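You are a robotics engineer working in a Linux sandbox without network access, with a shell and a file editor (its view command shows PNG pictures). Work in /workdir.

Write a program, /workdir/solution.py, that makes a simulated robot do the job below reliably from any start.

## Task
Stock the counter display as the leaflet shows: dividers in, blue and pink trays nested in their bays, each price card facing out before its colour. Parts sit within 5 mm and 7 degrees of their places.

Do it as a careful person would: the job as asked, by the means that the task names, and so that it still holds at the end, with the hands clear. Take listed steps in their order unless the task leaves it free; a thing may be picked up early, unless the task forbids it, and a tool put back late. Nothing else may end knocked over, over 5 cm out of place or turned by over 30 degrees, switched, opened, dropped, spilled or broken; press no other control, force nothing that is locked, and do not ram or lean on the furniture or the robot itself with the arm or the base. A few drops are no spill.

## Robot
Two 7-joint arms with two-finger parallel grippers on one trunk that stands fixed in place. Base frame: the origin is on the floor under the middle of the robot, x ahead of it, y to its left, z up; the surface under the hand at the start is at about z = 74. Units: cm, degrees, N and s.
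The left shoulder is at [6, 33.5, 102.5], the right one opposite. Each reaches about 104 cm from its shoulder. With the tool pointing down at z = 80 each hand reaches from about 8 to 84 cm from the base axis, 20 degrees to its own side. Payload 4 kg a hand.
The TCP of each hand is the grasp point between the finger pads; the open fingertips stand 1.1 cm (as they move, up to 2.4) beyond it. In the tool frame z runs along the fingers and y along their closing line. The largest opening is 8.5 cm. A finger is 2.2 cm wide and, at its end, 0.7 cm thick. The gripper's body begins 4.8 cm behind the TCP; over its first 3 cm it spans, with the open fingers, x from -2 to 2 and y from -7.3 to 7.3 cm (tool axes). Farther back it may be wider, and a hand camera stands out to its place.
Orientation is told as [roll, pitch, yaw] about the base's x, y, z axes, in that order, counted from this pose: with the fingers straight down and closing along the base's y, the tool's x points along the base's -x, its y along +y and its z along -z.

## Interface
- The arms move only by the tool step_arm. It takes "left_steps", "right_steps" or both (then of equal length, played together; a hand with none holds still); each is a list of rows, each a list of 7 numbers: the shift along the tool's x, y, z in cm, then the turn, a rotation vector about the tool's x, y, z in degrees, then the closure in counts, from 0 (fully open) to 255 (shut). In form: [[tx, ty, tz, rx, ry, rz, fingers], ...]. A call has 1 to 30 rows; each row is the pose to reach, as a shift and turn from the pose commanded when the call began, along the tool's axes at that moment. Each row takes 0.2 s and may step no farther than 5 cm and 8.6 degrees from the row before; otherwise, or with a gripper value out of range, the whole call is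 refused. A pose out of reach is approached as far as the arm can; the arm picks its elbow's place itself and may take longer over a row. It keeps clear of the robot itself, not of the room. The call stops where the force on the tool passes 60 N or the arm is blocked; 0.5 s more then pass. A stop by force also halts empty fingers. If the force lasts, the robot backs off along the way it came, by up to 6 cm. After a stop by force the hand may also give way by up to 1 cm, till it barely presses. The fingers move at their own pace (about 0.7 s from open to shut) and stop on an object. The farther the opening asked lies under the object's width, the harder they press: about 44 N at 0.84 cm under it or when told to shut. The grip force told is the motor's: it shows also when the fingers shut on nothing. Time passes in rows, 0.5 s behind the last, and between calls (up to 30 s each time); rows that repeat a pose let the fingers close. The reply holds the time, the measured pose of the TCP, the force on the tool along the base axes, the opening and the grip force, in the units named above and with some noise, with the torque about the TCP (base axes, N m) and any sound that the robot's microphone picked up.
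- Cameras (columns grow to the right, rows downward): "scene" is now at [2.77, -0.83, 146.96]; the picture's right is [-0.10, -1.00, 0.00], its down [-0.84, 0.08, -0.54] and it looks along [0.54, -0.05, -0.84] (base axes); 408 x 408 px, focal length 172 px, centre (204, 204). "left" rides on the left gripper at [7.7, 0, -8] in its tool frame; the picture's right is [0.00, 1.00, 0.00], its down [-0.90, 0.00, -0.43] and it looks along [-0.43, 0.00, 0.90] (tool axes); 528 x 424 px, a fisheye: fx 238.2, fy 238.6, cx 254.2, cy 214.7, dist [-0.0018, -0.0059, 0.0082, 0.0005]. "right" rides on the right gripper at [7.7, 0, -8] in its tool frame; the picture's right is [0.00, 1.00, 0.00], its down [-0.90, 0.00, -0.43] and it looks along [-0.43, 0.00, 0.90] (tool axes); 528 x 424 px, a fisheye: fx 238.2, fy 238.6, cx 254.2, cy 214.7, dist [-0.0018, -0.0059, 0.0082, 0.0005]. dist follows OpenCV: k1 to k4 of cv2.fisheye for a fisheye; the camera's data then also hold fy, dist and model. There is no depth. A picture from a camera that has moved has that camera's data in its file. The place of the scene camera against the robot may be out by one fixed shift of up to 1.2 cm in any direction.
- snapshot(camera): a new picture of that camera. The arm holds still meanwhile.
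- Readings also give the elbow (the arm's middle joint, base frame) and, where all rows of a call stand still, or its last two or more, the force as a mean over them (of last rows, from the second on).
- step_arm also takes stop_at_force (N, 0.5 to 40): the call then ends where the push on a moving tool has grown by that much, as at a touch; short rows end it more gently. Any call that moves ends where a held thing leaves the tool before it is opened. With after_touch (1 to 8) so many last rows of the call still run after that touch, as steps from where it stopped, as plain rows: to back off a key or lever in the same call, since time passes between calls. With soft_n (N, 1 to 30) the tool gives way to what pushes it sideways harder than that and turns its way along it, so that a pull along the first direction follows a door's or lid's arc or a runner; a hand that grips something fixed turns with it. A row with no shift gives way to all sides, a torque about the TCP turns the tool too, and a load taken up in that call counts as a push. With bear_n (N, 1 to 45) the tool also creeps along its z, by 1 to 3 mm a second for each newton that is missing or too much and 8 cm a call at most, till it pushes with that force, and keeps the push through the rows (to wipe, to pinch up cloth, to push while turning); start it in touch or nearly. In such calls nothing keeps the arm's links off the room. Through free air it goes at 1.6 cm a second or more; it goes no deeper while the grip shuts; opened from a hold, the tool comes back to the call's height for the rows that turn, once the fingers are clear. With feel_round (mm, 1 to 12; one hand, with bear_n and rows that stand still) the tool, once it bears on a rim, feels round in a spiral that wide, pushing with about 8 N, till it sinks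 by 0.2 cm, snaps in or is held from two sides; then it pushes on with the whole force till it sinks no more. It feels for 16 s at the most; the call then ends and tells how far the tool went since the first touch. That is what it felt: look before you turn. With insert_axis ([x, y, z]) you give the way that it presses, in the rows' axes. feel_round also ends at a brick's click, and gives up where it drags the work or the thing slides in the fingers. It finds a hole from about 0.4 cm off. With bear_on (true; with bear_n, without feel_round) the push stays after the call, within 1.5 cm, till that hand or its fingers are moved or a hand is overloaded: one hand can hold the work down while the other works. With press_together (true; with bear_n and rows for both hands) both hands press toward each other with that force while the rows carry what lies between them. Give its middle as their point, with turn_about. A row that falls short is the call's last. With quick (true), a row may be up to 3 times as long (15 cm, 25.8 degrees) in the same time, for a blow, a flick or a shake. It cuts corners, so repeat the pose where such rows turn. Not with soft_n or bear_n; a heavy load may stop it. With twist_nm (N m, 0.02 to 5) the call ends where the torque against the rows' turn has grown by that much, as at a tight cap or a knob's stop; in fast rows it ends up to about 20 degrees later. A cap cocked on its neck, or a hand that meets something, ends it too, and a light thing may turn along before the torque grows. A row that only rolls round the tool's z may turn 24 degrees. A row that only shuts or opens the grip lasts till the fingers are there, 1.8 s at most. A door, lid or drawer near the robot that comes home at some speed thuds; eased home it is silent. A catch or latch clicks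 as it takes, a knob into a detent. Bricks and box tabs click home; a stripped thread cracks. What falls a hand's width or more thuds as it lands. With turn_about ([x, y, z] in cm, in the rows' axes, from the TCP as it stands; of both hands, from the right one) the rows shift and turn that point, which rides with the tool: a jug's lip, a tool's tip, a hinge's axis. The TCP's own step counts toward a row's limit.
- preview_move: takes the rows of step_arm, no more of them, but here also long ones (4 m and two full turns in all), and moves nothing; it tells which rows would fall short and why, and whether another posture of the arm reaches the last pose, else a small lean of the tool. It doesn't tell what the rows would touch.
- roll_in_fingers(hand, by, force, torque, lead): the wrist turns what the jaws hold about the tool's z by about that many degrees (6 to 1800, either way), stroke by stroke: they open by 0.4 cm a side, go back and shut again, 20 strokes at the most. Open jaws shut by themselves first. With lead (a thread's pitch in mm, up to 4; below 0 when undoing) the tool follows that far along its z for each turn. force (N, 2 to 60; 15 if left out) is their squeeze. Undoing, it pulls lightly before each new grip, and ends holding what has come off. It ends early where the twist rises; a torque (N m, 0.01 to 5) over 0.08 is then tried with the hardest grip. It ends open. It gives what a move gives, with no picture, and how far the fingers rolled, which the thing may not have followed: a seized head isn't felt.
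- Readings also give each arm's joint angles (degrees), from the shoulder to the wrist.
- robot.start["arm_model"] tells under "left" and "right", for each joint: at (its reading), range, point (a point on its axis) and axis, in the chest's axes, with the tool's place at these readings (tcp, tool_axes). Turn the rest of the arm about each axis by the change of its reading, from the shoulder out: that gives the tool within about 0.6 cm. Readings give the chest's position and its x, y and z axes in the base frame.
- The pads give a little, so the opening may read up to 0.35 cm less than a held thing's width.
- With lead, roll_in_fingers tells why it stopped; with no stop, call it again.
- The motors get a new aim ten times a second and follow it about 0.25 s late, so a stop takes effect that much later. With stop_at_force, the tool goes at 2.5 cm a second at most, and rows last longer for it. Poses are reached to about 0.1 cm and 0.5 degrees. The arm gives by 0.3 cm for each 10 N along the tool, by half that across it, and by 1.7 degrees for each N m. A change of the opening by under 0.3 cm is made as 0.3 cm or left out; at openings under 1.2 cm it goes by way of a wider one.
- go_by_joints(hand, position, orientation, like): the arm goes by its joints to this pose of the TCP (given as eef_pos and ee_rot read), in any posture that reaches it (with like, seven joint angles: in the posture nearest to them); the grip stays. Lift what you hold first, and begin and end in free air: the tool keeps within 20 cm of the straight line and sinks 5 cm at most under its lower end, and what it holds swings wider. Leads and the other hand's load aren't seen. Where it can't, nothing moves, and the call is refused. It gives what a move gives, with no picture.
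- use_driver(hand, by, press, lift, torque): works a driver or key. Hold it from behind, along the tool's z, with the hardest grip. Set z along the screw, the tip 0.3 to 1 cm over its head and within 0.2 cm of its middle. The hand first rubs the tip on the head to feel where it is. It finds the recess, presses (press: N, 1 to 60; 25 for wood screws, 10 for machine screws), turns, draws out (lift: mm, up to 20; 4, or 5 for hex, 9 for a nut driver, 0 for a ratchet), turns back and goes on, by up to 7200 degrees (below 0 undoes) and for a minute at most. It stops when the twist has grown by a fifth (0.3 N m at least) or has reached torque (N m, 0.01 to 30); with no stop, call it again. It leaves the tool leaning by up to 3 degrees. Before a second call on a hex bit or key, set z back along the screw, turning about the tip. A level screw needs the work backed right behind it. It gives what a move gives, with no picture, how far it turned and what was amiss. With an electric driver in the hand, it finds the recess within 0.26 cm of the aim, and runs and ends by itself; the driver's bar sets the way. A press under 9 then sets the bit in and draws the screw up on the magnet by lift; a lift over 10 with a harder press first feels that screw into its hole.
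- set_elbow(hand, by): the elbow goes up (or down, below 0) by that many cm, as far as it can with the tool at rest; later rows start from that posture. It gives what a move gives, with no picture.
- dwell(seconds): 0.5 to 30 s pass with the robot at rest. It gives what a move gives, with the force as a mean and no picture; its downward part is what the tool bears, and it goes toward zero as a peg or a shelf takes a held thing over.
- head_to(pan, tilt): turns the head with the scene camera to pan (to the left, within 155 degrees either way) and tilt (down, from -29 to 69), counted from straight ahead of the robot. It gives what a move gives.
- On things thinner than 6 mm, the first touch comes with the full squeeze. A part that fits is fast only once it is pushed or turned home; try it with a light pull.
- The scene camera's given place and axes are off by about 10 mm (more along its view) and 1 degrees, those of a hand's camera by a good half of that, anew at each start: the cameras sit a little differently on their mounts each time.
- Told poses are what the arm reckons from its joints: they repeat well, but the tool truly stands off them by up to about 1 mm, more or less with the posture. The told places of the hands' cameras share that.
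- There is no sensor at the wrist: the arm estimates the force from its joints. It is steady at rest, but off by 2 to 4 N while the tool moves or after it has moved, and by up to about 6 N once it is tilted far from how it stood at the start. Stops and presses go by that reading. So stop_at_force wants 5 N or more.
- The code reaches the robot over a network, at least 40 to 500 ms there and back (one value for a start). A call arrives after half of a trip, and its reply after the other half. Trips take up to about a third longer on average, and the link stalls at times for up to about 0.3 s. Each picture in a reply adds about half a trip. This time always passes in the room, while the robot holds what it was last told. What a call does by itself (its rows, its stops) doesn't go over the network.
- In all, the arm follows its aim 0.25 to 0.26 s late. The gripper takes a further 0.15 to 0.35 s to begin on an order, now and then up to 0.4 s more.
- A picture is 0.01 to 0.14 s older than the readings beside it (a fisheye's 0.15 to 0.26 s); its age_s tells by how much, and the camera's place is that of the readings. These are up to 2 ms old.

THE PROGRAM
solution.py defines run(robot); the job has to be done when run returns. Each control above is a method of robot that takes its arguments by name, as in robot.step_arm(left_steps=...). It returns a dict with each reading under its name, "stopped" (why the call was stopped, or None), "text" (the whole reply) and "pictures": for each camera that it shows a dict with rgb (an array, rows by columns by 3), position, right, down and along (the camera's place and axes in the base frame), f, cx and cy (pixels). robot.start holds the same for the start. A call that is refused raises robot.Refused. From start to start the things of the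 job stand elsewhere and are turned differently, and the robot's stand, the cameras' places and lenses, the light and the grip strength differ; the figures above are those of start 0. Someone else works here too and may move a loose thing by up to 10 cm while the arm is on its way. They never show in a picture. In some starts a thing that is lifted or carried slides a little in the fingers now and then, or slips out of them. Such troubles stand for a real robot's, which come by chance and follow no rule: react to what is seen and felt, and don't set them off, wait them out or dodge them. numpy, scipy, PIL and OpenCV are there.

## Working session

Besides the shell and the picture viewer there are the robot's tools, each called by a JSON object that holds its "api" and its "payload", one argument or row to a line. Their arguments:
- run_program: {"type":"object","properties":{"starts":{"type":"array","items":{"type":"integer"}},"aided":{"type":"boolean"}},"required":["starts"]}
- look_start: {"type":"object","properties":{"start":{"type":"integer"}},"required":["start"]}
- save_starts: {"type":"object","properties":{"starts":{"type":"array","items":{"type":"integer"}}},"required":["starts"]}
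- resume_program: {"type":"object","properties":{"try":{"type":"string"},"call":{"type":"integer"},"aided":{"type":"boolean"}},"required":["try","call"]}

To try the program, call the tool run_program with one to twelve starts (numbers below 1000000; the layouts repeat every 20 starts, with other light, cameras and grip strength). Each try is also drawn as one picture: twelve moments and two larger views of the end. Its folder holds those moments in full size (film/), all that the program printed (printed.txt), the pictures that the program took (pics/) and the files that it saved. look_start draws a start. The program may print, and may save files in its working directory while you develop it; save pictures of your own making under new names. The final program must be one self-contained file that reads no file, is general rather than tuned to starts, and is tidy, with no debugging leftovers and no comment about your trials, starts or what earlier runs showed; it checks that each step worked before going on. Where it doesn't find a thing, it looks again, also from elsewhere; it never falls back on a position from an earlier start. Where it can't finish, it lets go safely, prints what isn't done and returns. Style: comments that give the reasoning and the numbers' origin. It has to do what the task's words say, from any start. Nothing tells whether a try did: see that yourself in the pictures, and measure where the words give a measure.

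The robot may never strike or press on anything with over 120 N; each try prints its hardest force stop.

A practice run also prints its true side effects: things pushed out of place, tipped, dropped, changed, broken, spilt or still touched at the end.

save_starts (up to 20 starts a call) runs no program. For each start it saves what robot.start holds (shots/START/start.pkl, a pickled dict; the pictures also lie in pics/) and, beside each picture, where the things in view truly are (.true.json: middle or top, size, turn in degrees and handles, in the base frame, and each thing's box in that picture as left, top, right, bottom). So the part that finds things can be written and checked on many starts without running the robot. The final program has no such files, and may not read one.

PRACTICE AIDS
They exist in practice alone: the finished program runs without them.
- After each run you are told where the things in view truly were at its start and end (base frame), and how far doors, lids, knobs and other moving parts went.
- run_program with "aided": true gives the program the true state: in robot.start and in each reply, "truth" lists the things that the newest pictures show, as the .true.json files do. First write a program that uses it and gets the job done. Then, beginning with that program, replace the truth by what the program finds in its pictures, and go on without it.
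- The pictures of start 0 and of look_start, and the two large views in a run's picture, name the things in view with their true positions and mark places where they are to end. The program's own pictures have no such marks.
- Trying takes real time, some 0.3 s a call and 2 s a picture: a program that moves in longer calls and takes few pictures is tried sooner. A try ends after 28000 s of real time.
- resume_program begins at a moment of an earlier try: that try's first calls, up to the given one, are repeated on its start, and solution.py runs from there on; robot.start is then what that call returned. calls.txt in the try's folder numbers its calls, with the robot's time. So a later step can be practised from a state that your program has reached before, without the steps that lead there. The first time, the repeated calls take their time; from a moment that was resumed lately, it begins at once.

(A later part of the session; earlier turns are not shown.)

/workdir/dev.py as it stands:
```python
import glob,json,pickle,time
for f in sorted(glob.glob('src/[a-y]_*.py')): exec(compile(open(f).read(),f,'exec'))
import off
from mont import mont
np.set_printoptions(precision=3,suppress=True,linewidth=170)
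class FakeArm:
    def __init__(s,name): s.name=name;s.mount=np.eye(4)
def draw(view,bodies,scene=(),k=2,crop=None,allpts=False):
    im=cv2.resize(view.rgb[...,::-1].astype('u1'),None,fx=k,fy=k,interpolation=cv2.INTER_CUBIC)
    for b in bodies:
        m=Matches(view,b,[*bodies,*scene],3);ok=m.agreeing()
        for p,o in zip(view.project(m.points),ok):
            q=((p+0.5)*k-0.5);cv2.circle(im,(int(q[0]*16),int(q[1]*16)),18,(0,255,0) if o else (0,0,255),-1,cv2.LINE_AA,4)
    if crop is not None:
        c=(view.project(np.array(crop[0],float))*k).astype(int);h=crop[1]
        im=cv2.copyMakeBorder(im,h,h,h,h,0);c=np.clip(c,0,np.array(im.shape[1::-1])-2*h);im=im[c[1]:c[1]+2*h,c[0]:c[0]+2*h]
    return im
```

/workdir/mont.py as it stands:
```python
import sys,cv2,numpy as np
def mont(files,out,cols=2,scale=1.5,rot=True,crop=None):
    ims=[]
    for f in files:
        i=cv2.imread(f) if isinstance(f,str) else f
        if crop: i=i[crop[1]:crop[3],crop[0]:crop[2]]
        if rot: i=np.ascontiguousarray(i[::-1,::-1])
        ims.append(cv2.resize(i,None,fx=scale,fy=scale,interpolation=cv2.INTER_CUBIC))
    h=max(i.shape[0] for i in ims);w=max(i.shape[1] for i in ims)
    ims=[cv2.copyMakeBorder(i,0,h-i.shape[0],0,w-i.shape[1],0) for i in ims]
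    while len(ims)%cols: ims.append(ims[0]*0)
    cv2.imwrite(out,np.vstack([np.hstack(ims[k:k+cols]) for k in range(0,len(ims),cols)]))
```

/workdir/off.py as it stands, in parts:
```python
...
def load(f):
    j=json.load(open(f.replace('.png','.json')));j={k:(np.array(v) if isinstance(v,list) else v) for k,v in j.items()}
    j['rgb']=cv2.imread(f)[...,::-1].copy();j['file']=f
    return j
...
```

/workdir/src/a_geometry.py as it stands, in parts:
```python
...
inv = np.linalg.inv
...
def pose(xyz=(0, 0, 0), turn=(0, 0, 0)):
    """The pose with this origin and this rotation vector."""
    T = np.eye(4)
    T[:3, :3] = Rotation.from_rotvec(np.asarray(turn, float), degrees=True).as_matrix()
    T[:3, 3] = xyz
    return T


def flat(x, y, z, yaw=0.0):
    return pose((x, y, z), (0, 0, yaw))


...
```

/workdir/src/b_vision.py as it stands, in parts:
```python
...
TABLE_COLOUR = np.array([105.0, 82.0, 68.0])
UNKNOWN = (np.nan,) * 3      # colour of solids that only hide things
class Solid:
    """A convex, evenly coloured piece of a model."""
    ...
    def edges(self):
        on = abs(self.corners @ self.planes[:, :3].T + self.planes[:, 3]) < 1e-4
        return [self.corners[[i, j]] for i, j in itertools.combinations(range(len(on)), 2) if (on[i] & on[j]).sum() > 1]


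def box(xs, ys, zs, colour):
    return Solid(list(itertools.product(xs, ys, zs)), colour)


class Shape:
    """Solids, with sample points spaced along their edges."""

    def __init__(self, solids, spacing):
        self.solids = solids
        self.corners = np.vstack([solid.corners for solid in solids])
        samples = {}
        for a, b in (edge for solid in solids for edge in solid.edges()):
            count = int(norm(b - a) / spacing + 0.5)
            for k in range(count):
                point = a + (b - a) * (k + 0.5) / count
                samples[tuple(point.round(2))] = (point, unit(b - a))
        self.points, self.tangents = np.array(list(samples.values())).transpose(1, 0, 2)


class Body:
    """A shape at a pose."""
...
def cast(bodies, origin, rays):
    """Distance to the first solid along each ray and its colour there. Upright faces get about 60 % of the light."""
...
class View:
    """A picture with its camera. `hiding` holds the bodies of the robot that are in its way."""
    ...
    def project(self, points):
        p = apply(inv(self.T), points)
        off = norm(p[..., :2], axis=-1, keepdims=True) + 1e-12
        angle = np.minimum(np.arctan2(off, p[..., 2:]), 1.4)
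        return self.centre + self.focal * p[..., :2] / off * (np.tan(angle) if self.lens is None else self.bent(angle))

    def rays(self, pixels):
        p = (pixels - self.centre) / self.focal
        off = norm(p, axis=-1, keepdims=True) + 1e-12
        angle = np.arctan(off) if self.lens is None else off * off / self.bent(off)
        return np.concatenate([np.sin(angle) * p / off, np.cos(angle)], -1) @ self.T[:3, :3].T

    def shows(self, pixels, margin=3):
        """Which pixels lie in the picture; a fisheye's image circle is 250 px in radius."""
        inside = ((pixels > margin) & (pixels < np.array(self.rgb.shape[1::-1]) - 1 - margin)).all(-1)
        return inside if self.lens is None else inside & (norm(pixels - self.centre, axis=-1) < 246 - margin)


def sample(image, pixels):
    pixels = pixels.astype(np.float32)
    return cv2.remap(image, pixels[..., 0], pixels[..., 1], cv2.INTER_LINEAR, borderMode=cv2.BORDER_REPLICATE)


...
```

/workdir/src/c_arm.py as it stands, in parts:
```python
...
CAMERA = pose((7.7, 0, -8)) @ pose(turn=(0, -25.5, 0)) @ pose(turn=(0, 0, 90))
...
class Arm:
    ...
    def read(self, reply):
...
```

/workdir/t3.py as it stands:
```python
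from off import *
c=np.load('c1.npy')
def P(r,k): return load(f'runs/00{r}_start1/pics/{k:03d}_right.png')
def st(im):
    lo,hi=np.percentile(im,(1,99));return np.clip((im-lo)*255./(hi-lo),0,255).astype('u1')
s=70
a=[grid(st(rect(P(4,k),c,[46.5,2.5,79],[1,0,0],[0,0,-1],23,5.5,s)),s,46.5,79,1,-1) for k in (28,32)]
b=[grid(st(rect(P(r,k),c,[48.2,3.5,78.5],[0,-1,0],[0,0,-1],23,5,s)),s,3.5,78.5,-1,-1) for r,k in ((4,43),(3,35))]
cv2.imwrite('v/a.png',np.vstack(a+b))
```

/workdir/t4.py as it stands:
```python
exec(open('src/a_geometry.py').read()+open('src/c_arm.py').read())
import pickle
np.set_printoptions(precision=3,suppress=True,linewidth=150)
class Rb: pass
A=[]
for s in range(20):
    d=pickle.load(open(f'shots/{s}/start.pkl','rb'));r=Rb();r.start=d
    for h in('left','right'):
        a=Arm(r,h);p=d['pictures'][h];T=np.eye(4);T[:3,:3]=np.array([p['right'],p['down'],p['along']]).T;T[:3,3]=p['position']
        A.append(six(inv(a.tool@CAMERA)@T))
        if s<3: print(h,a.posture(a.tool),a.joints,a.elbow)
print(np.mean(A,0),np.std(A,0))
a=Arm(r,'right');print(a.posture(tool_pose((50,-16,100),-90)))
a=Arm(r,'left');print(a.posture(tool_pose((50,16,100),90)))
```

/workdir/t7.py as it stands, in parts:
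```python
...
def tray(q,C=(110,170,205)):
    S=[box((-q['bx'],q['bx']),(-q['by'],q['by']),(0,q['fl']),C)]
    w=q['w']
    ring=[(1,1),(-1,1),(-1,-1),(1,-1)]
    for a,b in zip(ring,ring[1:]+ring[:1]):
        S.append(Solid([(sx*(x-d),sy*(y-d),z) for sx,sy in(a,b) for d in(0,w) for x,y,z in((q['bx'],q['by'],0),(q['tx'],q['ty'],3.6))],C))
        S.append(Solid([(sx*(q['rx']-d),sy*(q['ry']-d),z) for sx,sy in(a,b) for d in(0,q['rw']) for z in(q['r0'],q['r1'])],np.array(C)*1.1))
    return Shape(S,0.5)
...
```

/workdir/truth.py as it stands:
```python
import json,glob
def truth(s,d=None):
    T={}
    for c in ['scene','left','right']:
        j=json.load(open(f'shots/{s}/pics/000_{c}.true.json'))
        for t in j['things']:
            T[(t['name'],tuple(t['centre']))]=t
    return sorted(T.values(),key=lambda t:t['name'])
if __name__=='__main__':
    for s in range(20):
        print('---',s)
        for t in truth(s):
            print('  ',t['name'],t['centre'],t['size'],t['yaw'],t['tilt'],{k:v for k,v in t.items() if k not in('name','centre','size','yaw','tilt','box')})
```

View /workdir/v/a.png

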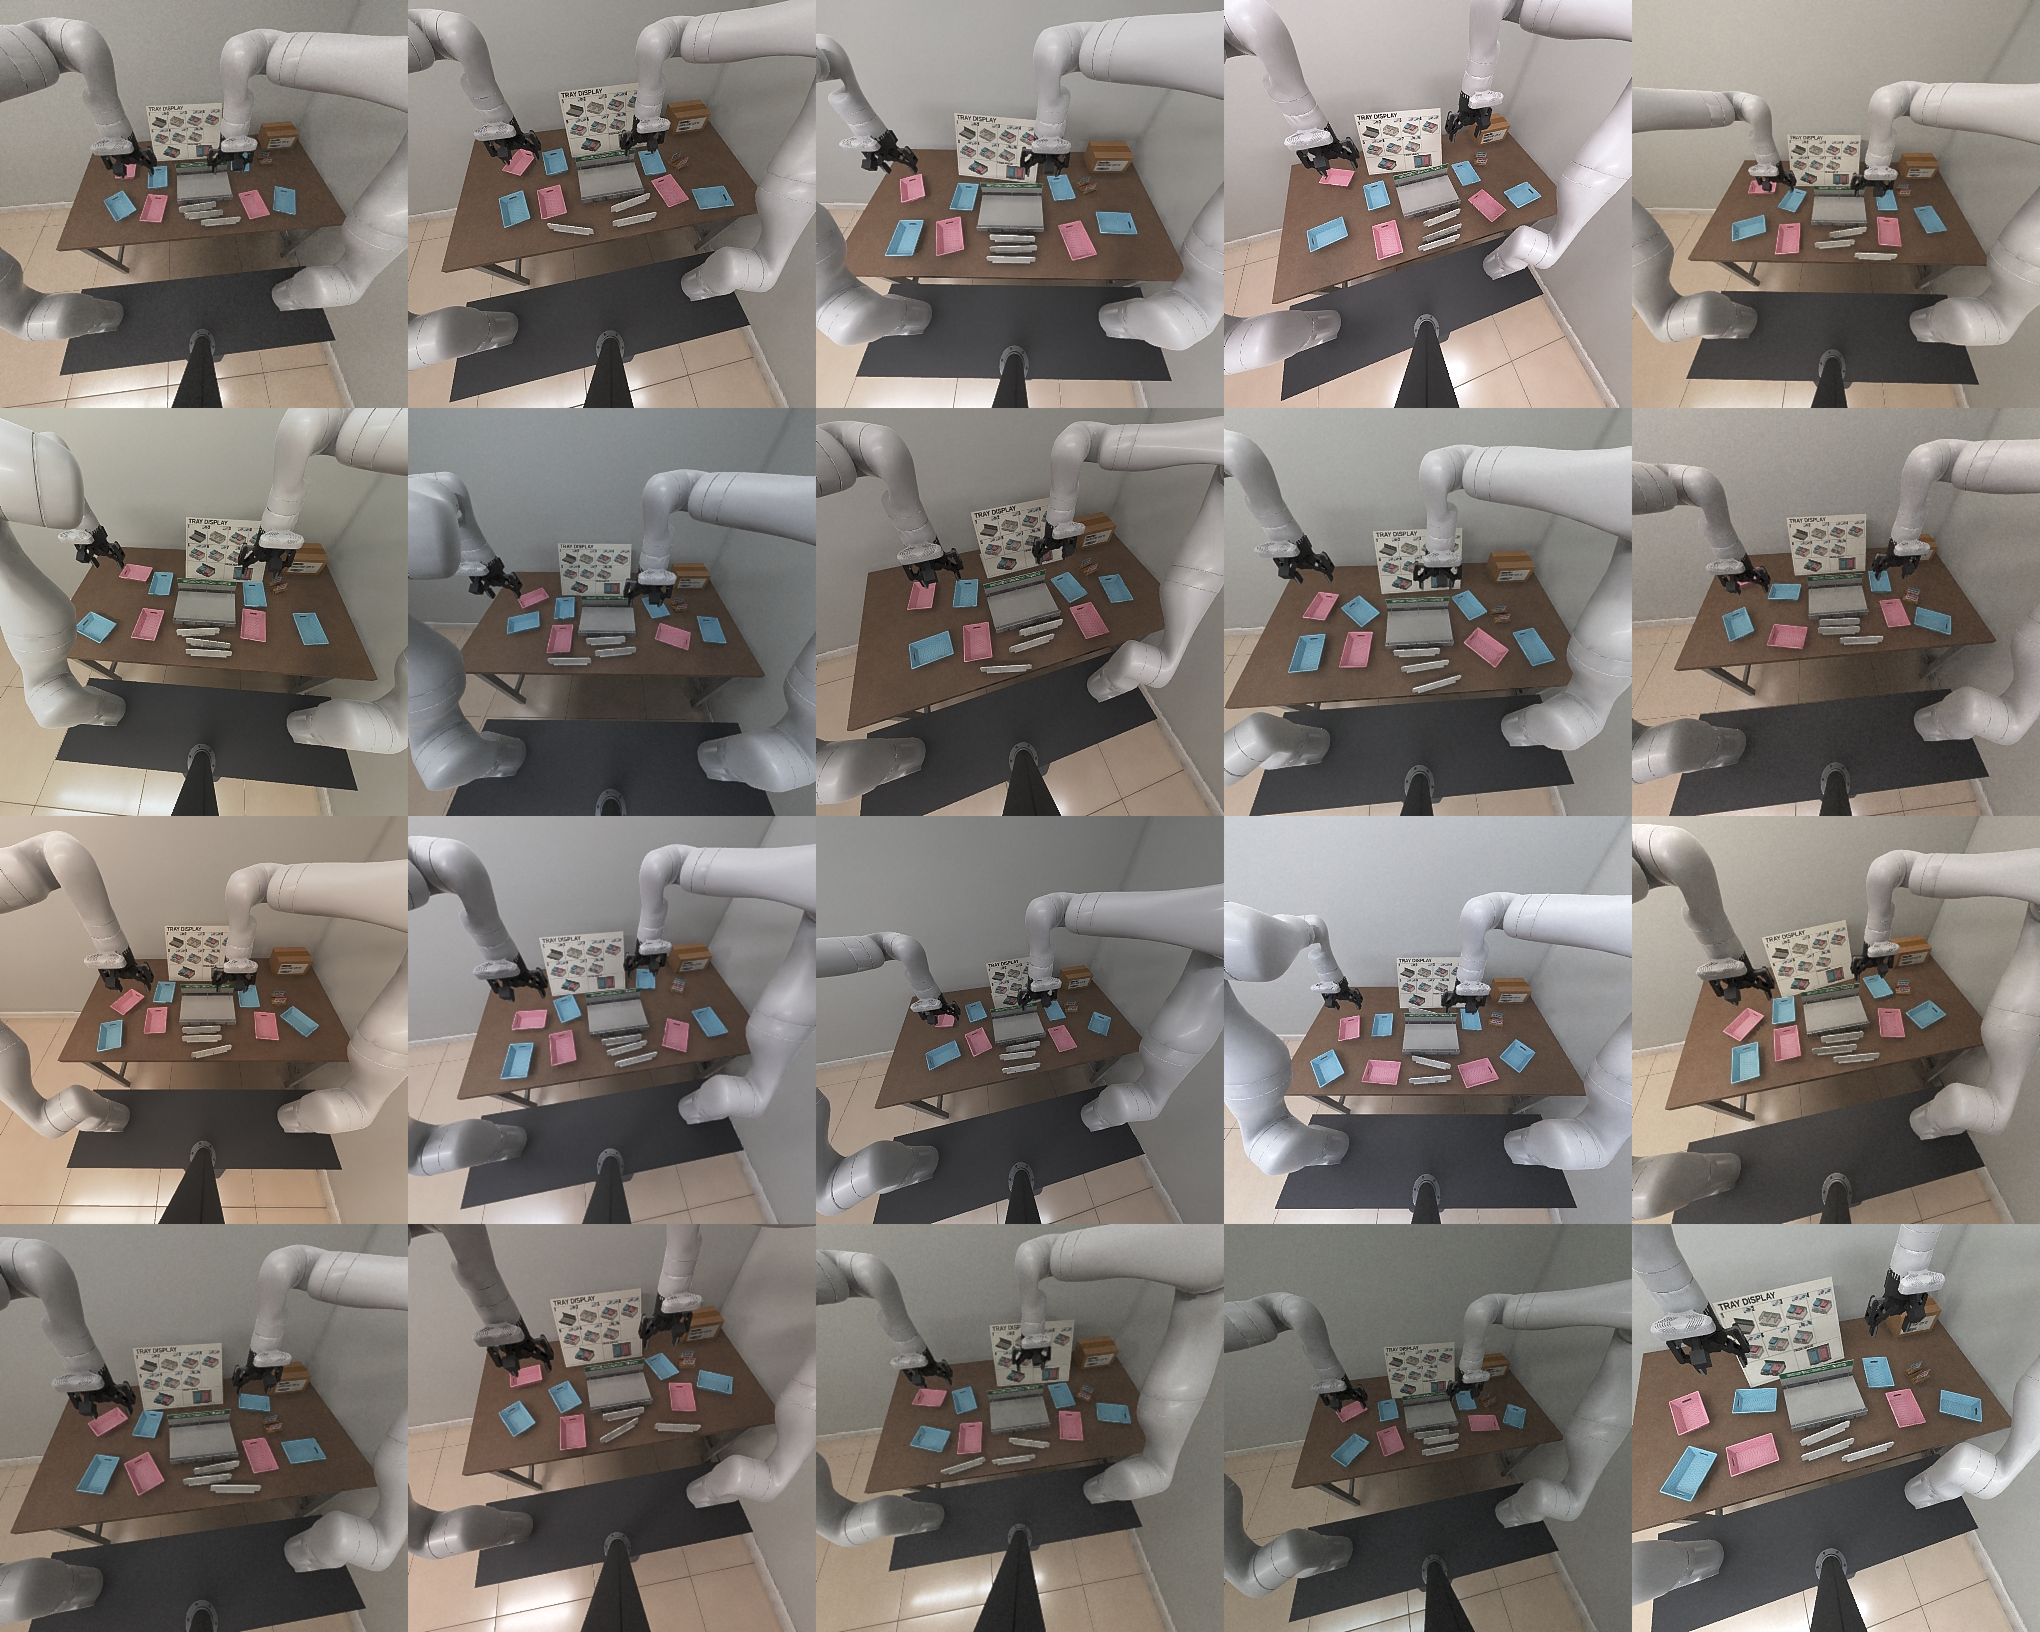

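```bash
cd /workdir; mkdir -p old; mv t1.py t2.py t3.py t4.py explib.py c1.npy m1.pkl old/; git init -q 2>/dev/null; printf 'runs\nshots\nv\npics\nstart0\n*.pkl\n__pycache__\n' > .gitignore
cp src/c_arm.py old/c_arm.py; rm src/c_arm.py
cat > src/c_models.py <<'EOF'


# ---------------------------------------------------------------- the things (sizes measured in close-up pictures)

TINTS = {"table": TABLE_COLOUR, "grey": (150, 150, 147), "blue": (110, 170, 205), "pink": (215, 125, 150),
         "green": (60, 140, 85), "wood": (165, 120, 70)}
DECK, RAIL = 2.2, 3.4       # heights of the display's deck and of its slotted rails
SLOTS = (-12.8, 0.0, 12.8)
BAYS = {"blue": 6.4, "pink": -6.4}      # the leaflet has blue on the left, as seen from the front
CHANNEL_X, CHANNEL_FLOOR, CHANNEL_TOP = -10.06, 0.6, 2.76       # where the cards stand
NEST = 0.6                  # rise from one nested tray to the next


def display_shape():
    """Origin under the middle of the deck, x toward the header."""
    wall, rail, channel = (165, 163, 158), (105, 105, 108), (75, 75, 78)
    width = (-14.5, 14.5)
    header = box((9.6, 9.85), width, (0, 10), wall)
    solids = [box((-9.6, 9.6), width, (0, DECK), TINTS["grey"]), box((-9.85, -9.6), width, (0, RAIL), wall), header,
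              box((9.58, 9.6), (-14.3, 14.3), (7.1, 9.9), TINTS["green"])]
    ends = [-14.5, *(y + side * 0.35 for y in SLOTS for side in (-1, 1)), 14.5]
    solids += [box(xs, ys, (DECK, RAIL), rail) for xs in ((-9.6, -8.5), (8.5, 9.6)) for ys in zip(ends[::2], ends[1::2])]
    for y in BAYS.values():
        solids.append(box((-10.45, -9.85), (y - 2.5, y + 2.5), (0.2, 1.03), channel))
        for side in (-1, 1):
            solids += [box((-10.3, -9.85), (y + side * 3.13, y + side * 3.31), (0.2, CHANNEL_TOP), channel),
                       box((-10.45, -10.3), (y + side * 2.5, y + side * 3.31), (0.2, CHANNEL_TOP), channel)]
    return Shape(solids, 0.6, [box((-10.45, 9.85), width, (0, RAIL), wall), header])


def divider_shape():
    """Origin under the middle of the foot, x along the plate."""
    outline = (9.45, 0), (9.45, 4), (9.15, 4.7), (8.45, 5)
    plate = Solid([(side * x, y, z) for side in (-1, 1) for y in (-0.15, 0.15) for x, z in outline], (205, 203, 198))
    return Shape([plate, box((-7.5, 7.5), (-0.9, 0.9), (0, 0.2), (170, 168, 162))], 0.45)


def tray_shape(tint):
    """Origin under the middle of the floor, x along the tray. The walls slope by 28 degrees up to a bead."""
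    colour = np.array(TINTS[tint])
    solids = [box((-5.8, 5.8), (-3.36, 3.36), (0, 0.15), colour)]
    ring = [(1, 1), (-1, 1), (-1, -1), (1, -1)]
    for pair in zip(ring, ring[1:] + ring[:1]):
        solids += [Solid([(sx * (x - d), sy * (y - d), z) for sx, sy in pair for d in (0, 0.2)
                          for x, y, z in ((5.8, 3.36, 0), (7.7, 5.2, 3.6))], colour),
                   Solid([(sx * (7.75 - d), sy * (5.25 - d), z) for sx, sy in pair for d in (0, 0.3) for z in (3.4, 3.7)],
                         1.1 * colour)]
    hull = Solid([(sx * x, sy * y, z) for sx, sy in ring for x, y, z in ((5.8, 3.36, 0), (7.85, 5.35, 3.7))], colour)
    return Shape(solids, 0.6, [hull])


def card_shape(tint):
    """Origin in the middle of the lower edge; the printed face looks along -x and is white below a coloured band."""
    body = box((-0.08, 0.08), (-2.85, 2.85), (0, 4.6), 1.1 * np.array(TINTS[tint]))
    return Shape([body, box((-0.09, -0.08), (-2.85, 2.85), (0, 3.24), (235, 235, 232))], 0.25, [body])


def block_shape():
    """The wooden stand of the cards, with two slots across x."""
    wood, width = TINTS["wood"], (-3.75, 3.75)
    ribs = [box((x + side * 0.16, x + side * 1.35), width, (0.8, 2), wood) for x in (-2.5, 2.5) for side in (-1, 1)]
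    return Shape([box((-3.85, 3.85), width, (0, 0.8), wood), *ribs], 0.5, [box((-3.85, 3.85), width, (0, 2), wood)])


DISPLAY, DIVIDER, BLOCK = display_shape(), divider_shape(), block_shape()
TRAYS = {tint: tray_shape(tint) for tint in BAYS}
CARDS = {tint: card_shape(tint) for tint in BAYS}
LEAFLET = Shape([Solid([(x + d, y, z) for d in (0, 0.3) for y in (-21, 21) for x, z in ((0, 0), (9.1, 26.5))],
                       (225, 220, 205))], 1.0)
CARTON = Shape([box((-7, 7), (-9.5, 9.5), (0, 11), TINTS["wood"])], 1.0)


def gripper_shape(opening):
    """What the gripper hides from its own camera, in the tool frame. The tips draw back as the fingers open."""
    inner, tip = opening / 2, np.interp(opening, (0, 4, 8.5), (2.5, 2.3, 1.3))
    solids = [box((-3.8, 3.8), (-3.8, 3.8), (-9, -6.5), UNKNOWN)]
    for side in (-1, 1):
        pad = [(inner - 0.1, tip), (inner + 0.9, tip), (inner + 1.5, tip - 0.7), (inner + 1.5, tip - 4), (inner - 0.1, tip - 4)]
        links = [(inner, tip - 3.6), (inner + 3.4, tip - 3.6), (7.4, -6.3), (1, -8), (0.5 * inner, tip - 6)]
        solids += [Solid([(x, side * y, z) for x in (-half, half) for y, z in outline], UNKNOWN)
                   for outline, half in ((pad, 1.25), (links, 2.0))]
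    return Shape(solids, 3.0)
EOF
python3 - <<'EOF'
import re
s=open('src/b_vision.py').read()
s=s.replace('''    """Solids, with sample points spaced along their edges."""

    def __init__(self, solids, spacing):
        self.solids = solids
        self.corners = np.vstack([solid.corners for solid in solids])
''','''    """Solids with sample points spaced along their edges, and coarser hulls for keeping clear of them."""

    def __init__(self, solids, spacing, hulls=None):
        self.solids, self.hulls = solids, hulls or solids
''')
open('src/b_vision.py','w').write(s)
EOF
cat > t10.py <<'EOF'
from dev import *
exec(open('old/c_arm.py').read())
A=[]
def show(f,op):
    v=View(off.load(f));b=Body(gripper_shape(op),v.told@inv(CAMERA))
    if '005' in f or '006' in f:
        q,mR,mL,DT,VT=pickle.load(open('fit1.pkl','rb'));m=mR if 'right' in f else mL;v.T=v.told@pose(m[:3],m[3:])
    px=np.stack(np.meshgrid(np.arange(528),np.arange(424)),-1).reshape(-1,2).astype(float)
    m=np.isfinite(cast([b],v.T[:3,3],v.rays(px))[0]).reshape(424,528).astype('u1')
    im=(255*(v.rgb[...,::-1]/255)**0.6).astype('u1').copy();cv2.drawContours(im,cv2.findContours(m,cv2.RETR_LIST,cv2.CHAIN_APPROX_NONE)[0],-1,(0,255,255),1)
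    A.append(im)
fs=sorted(glob.glob('runs/006_start1/pics/*_right.png'));print(fs)
show('runs/005_start1/pics/005_right.png',8.5);show(fs[1],.26);show(fs[2],.26);show(fs[6],.4);show(fs[-1],.17);show(sorted(glob.glob('runs/006_start1/pics/*_left.png'))[1],8.5)
mont(A,'v/a.png',3,1.25,rot=False)
EOF
python3 t10.py
```

```text
['runs/006_start1/pics/000_right.png', 'runs/006_start1/pics/015_right.png', 'runs/006_start1/pics/023_right.png', 'runs/006_start1/pics/040_right.png', 'runs/006_start1/pics/048_right.png', 'runs/006_start1/pics/065_right.png', 'runs/006_start1/pics/074_right.png', 'runs/006_start1/pics/092_right.png', 'runs/006_start1/pics/098_right.png', 'runs/006_start1/pics/116_right.png', 'runs/006_start1/pics/122_right.png', 'runs/006_start1/pics/140_right.png', 'runs/006_start1/pics/145_right.png']
```

View /workdir/v/a.png

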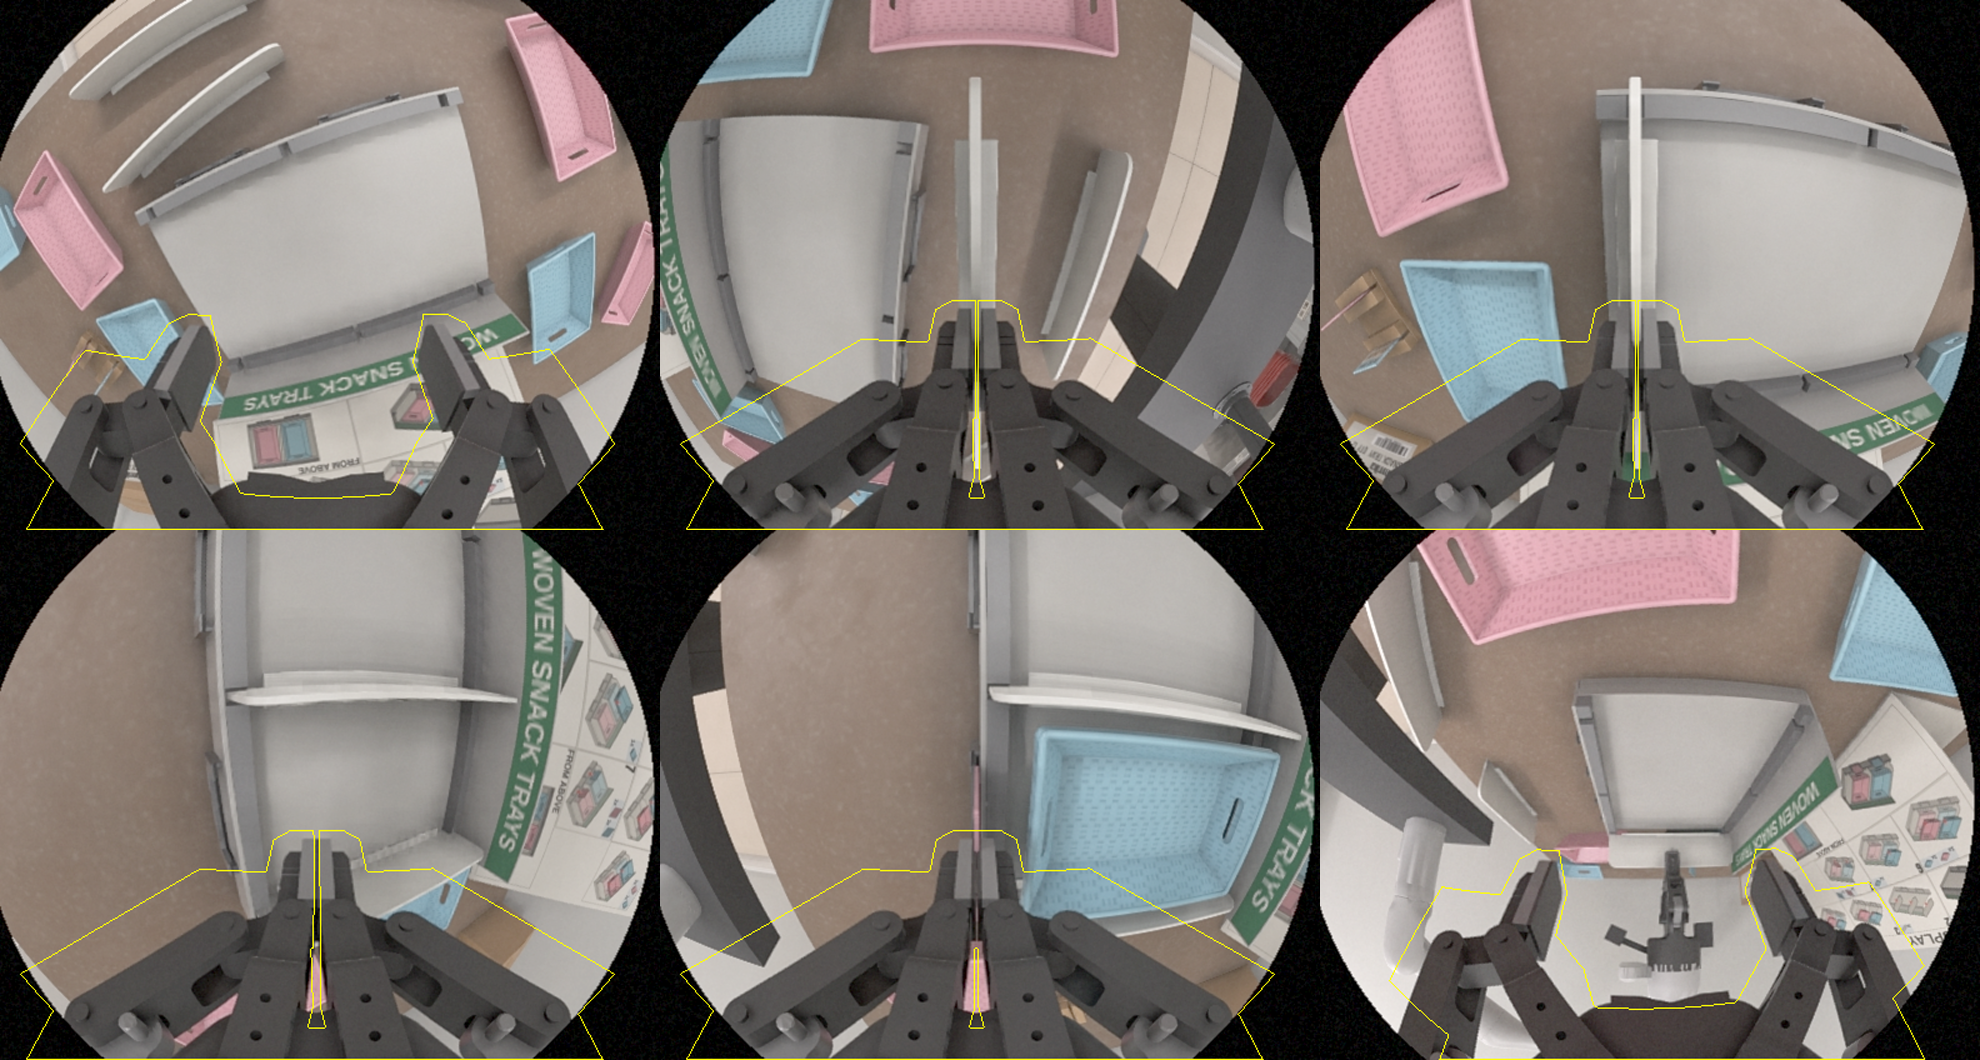

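```bash
cd /workdir; python3 - <<'EOF'
s=open('src/c_models.py').read()
s=s.replace("links = [(inner, tip - 3.6), (inner + 3.4, tip - 3.6), (7.4, -6.3), (1, -8), (0.5 * inner, tip - 6)]","links = [(inner, tip - 3.9), (inner + 3.1, tip - 4.1), (7.0, -6.8), (1, -8), (0.5 * inner, tip - 6.5)]")
s=s.replace("((pad, 1.25), (links, 2.0))","((pad, 1.2), (links, 1.5))")
s=s.replace("(-9, -6.5), UNKNOWN","(-9, -6.0), UNKNOWN")
open('src/c_models.py','w').write(s)
EOF
python3 t10.py >/dev/null; cp v/a.png v/b.png
cat > t11.py <<'EOF'
from dev import *
from truth import truth
import matplotlib; matplotlib.use('Agg'); import matplotlib.pyplot as plt
fig,ax=plt.subplots(4,5,figsize=(20,14))
for s in range(20):
    st=pickle.load(open(f'shots/{s}/start.pkl','rb'))
    a=ax.flat[s]
    for c,col in(('left','r'),('right','b')):
        v=View(st['pictures'][c])
        g=np.stack(np.meshgrid(np.arange(25,80,.4),np.arange(-55,45,.4),[74]),-1).reshape(-1,3)
        px=v.project(g);px=px[v.shows(px)&(px[:,1]<250)]
        im=cv2.GaussianBlur(v.rgb,(0,0),0.8)
        C=sample(im,px[None][:,:32000])[0]+2;L=np.log(C[:,[0,2]]/C[:,[1]]);m=np.median(L,0)
        a.plot(*(L-m+np.log(TABLE_COLOUR[[0,2]]/TABLE_COLOUR[1])).T,col+',',alpha=.3)
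        a.set_title(a.get_title()+f' {m.round(2)} {np.median(C[:,1]):.0f}',fontsize=9)
    for k,t in TINTS.items(): a.plot(np.log(t[0]/t[1]),np.log(t[2]/t[1]),'k+')
    a.set_xlim(-1.1,.9);a.set_ylim(-.8,.6)
plt.tight_layout();plt.savefig('v/a.png',dpi=80)
EOF
python3 t11.py
```

```text
Traceback (most recent call last):
  File "/workdir/t11.py", line 3, in <module>
    import matplotlib; matplotlib.use('Agg'); import matplotlib.pyplot as plt
    ^^^^^^^^^^^^^^^^^
ModuleNotFoundError: No module named 'matplotlib'
```

View /workdir/v/a.png

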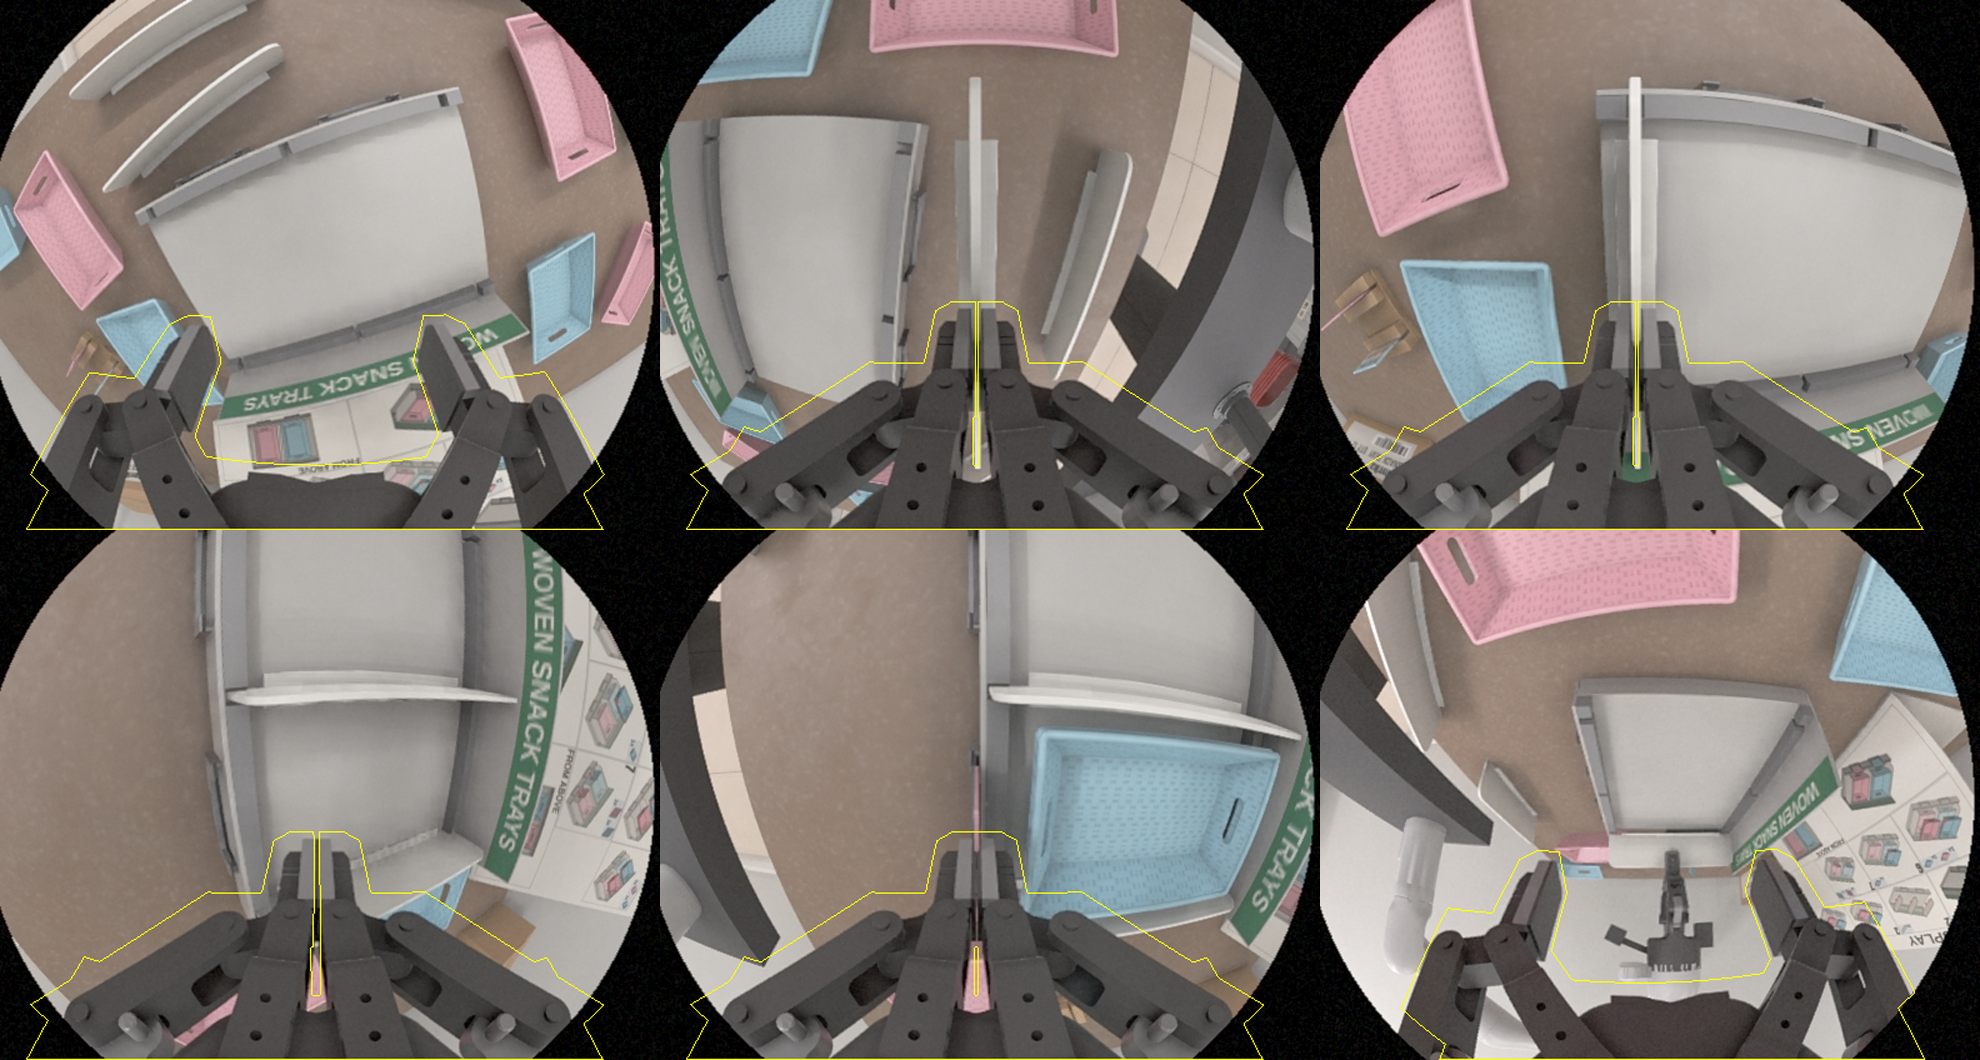

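```bash
cd /workdir; cat > t11.py <<'EOF'
from dev import *
A=[]
for s in range(20):
    st=pickle.load(open(f'shots/{s}/start.pkl','rb'))
    a=np.full((280,400,3),255,'u1')
    to=lambda L:(np.array(L)*[200,-200]+[220,120]).astype(int)
    for k,(c,col) in enumerate((('left',(0,0,255)),('right',(255,0,0)))):
        v=View(st['pictures'][c])
        g=np.stack(np.meshgrid(np.arange(25,80,.4),np.arange(-55,45,.4),[74]),-1).reshape(-1,3)
        px=v.project(g);px=px[v.shows(px)&(px[:,1]<250)]
        im=cv2.GaussianBlur(v.rgb,(0,0),0.8)
        C=sample(im,px[None][:,:32000])[0]+2;L=np.log(C[:,[0,2]]/C[:,[1]]);m=np.median(L,0)
        q=to(L-m+np.log(TABLE_COLOUR[[0,2]]/TABLE_COLOUR[1])).clip(0,[399,279]);a[q[:,1],q[:,0]]=col
        cv2.putText(a,f'{s} {m.round(2)} {np.median(C[:,1]):.0f}',(5,15+15*k),0,.45,col,1)
    for k,t in TINTS.items(): cv2.drawMarker(a,tuple(map(int,to([np.log(t[0]/t[1]),np.log(t[2]/t[1])]))),(0,150,0),0,12,2)
    A.append(a)
mont(A,'v/a.png',5,1,rot=False)
EOF
python3 t11.py
```

```text
(no output)
```

View /workdir/v/a.png

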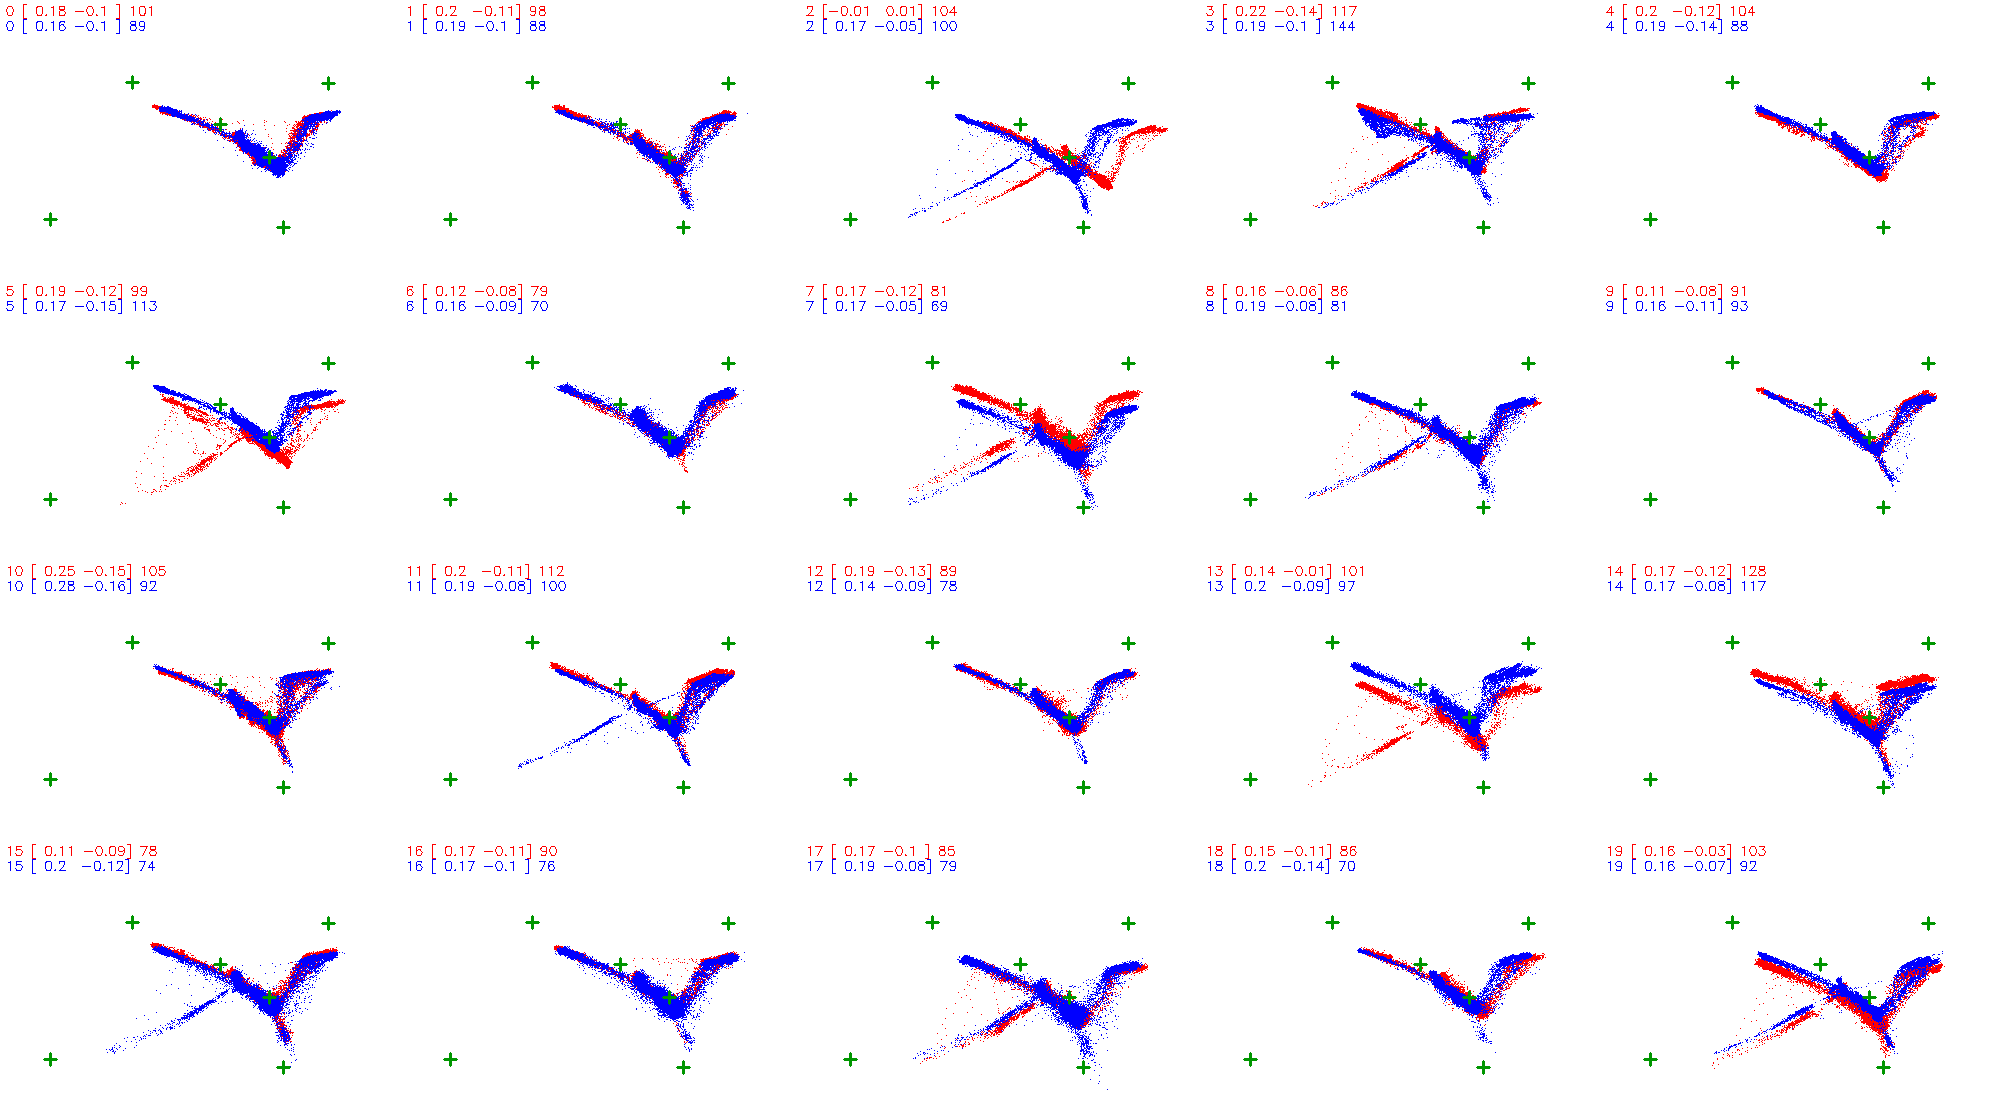

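```bash
cd /workdir; cat > t11.py <<'EOF'
from dev import *
from truth import truth
R={}
for s in range(20):
    st=pickle.load(open(f'shots/{s}/start.pkl','rb'));tr=truth(s)
    for k,c in enumerate(('left','right','scene')):
        v=View(st['pictures'][c])
        g=np.stack(np.meshgrid(np.arange(25,80,1),np.arange(-55,45,1),[74]),-1).reshape(-1,3)
        px=v.project(g);px=px[v.shows(px)&(px[:,1]<250)]
        im=cv2.GaussianBlur(v.rgb,(0,0),0.8)+2;LL=np.log(im[...,[0,2]]/im[...,[1]])
        L=sample(LL,px[None])[0];m=np.array([.22,-.15])
        for _ in range(8): w=np.exp(-((L-m)**2).sum(1)/2/.05**2);m=w@L/w.sum()
        tb=np.median(sample(im,px[None])[0][w>.6],0)
        R.setdefault((c=='scene','table'),[]).append([*m,tb[1]])
        def add(n,P):
            p=v.project(np.array(P,float));p=p[v.shows(p,8)&((p[:,1]<240)|(c=='scene'))]
            if len(p):
                x=np.median(sample(LL,p[None])[0],0)-m
                if n=='tray': n='blue' if x[0]<0 else 'pink'
                R.setdefault((c=='scene',n),[]).append([*x,np.median(sample(im,p[None])[0][:,1])/tb[1]])
        for t in tr:
            c0=np.array(t['centre'])
            if t['name']=='snack tray': add('tray',[c0+[a,b,0] for a in(-2,0,2) for b in(-2,0,2)])
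            if t['name']=='counter display': add('grey',[c0+[a,b,-2.8] for a in(-3,0,3) for b in(-8,0,8)]);add('green',[c0+[9.9,b,3.5] for b in np.arange(-13,13,.7)])
            if t['name']=='ticket block': add('wood',[c0+[a,b,0] for a in(-2,0,2) for b in(-2,0,2)])
for k,v in sorted(R.items()): print(k,len(v),np.percentile(v,[5,50,95],axis=0).T.round(2).tolist())
EOF
python3 t11.py
```

```text
(False, 'blue') 90 [[-0.54, -0.51, -0.43], [0.22, 0.26, 0.28], [1.7, 1.94, 2.32]]
(False, 'green') 7 [[-0.41, -0.37, -0.33], [-0.04, -0.02, 0.03], [1.14, 1.38, 1.42]]
(False, 'grey') 40 [[-0.19, -0.18, -0.16], [0.11, 0.12, 0.14], [1.76, 1.91, 2.1]]
(False, 'pink') 80 [[0.09, 0.19, 0.24], [0.23, 0.24, 0.26], [1.44, 1.68, 1.93]]
(False, 'table') 40 [[0.14, 0.19, 0.24], [-0.19, -0.16, -0.12], [61.93, 80.1, 103.34]]
(False, 'wood') 9 [[-0.03, 0.05, 0.08], [-0.14, -0.13, 0.1], [0.83, 0.96, 1.19]]
(True, 'blue') 81 [[-0.54, -0.51, -0.47], [0.25, 0.27, 0.29], [1.71, 1.96, 2.35]]
(True, 'green') 20 [[-0.4, -0.24, -0.12], [-0.01, 0.03, 0.11], [1.2, 1.31, 1.64]]
(True, 'grey') 20 [[-0.19, -0.18, -0.17], [0.12, 0.13, 0.14], [1.82, 1.96, 2.1]]
(True, 'pink') 59 [[0.11, 0.19, 0.22], [0.24, 0.25, 0.27], [1.44, 1.66, 1.96]]
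(True, 'table') 20 [[0.17, 0.21, 0.24], [-0.21, -0.17, -0.13], [59.95, 69.45, 85.15]]
(True, 'wood') 9 [[-0.03, 0.02, 0.05], [-0.08, 0.0, 0.11], [0.87, 0.99, 1.13]]
```

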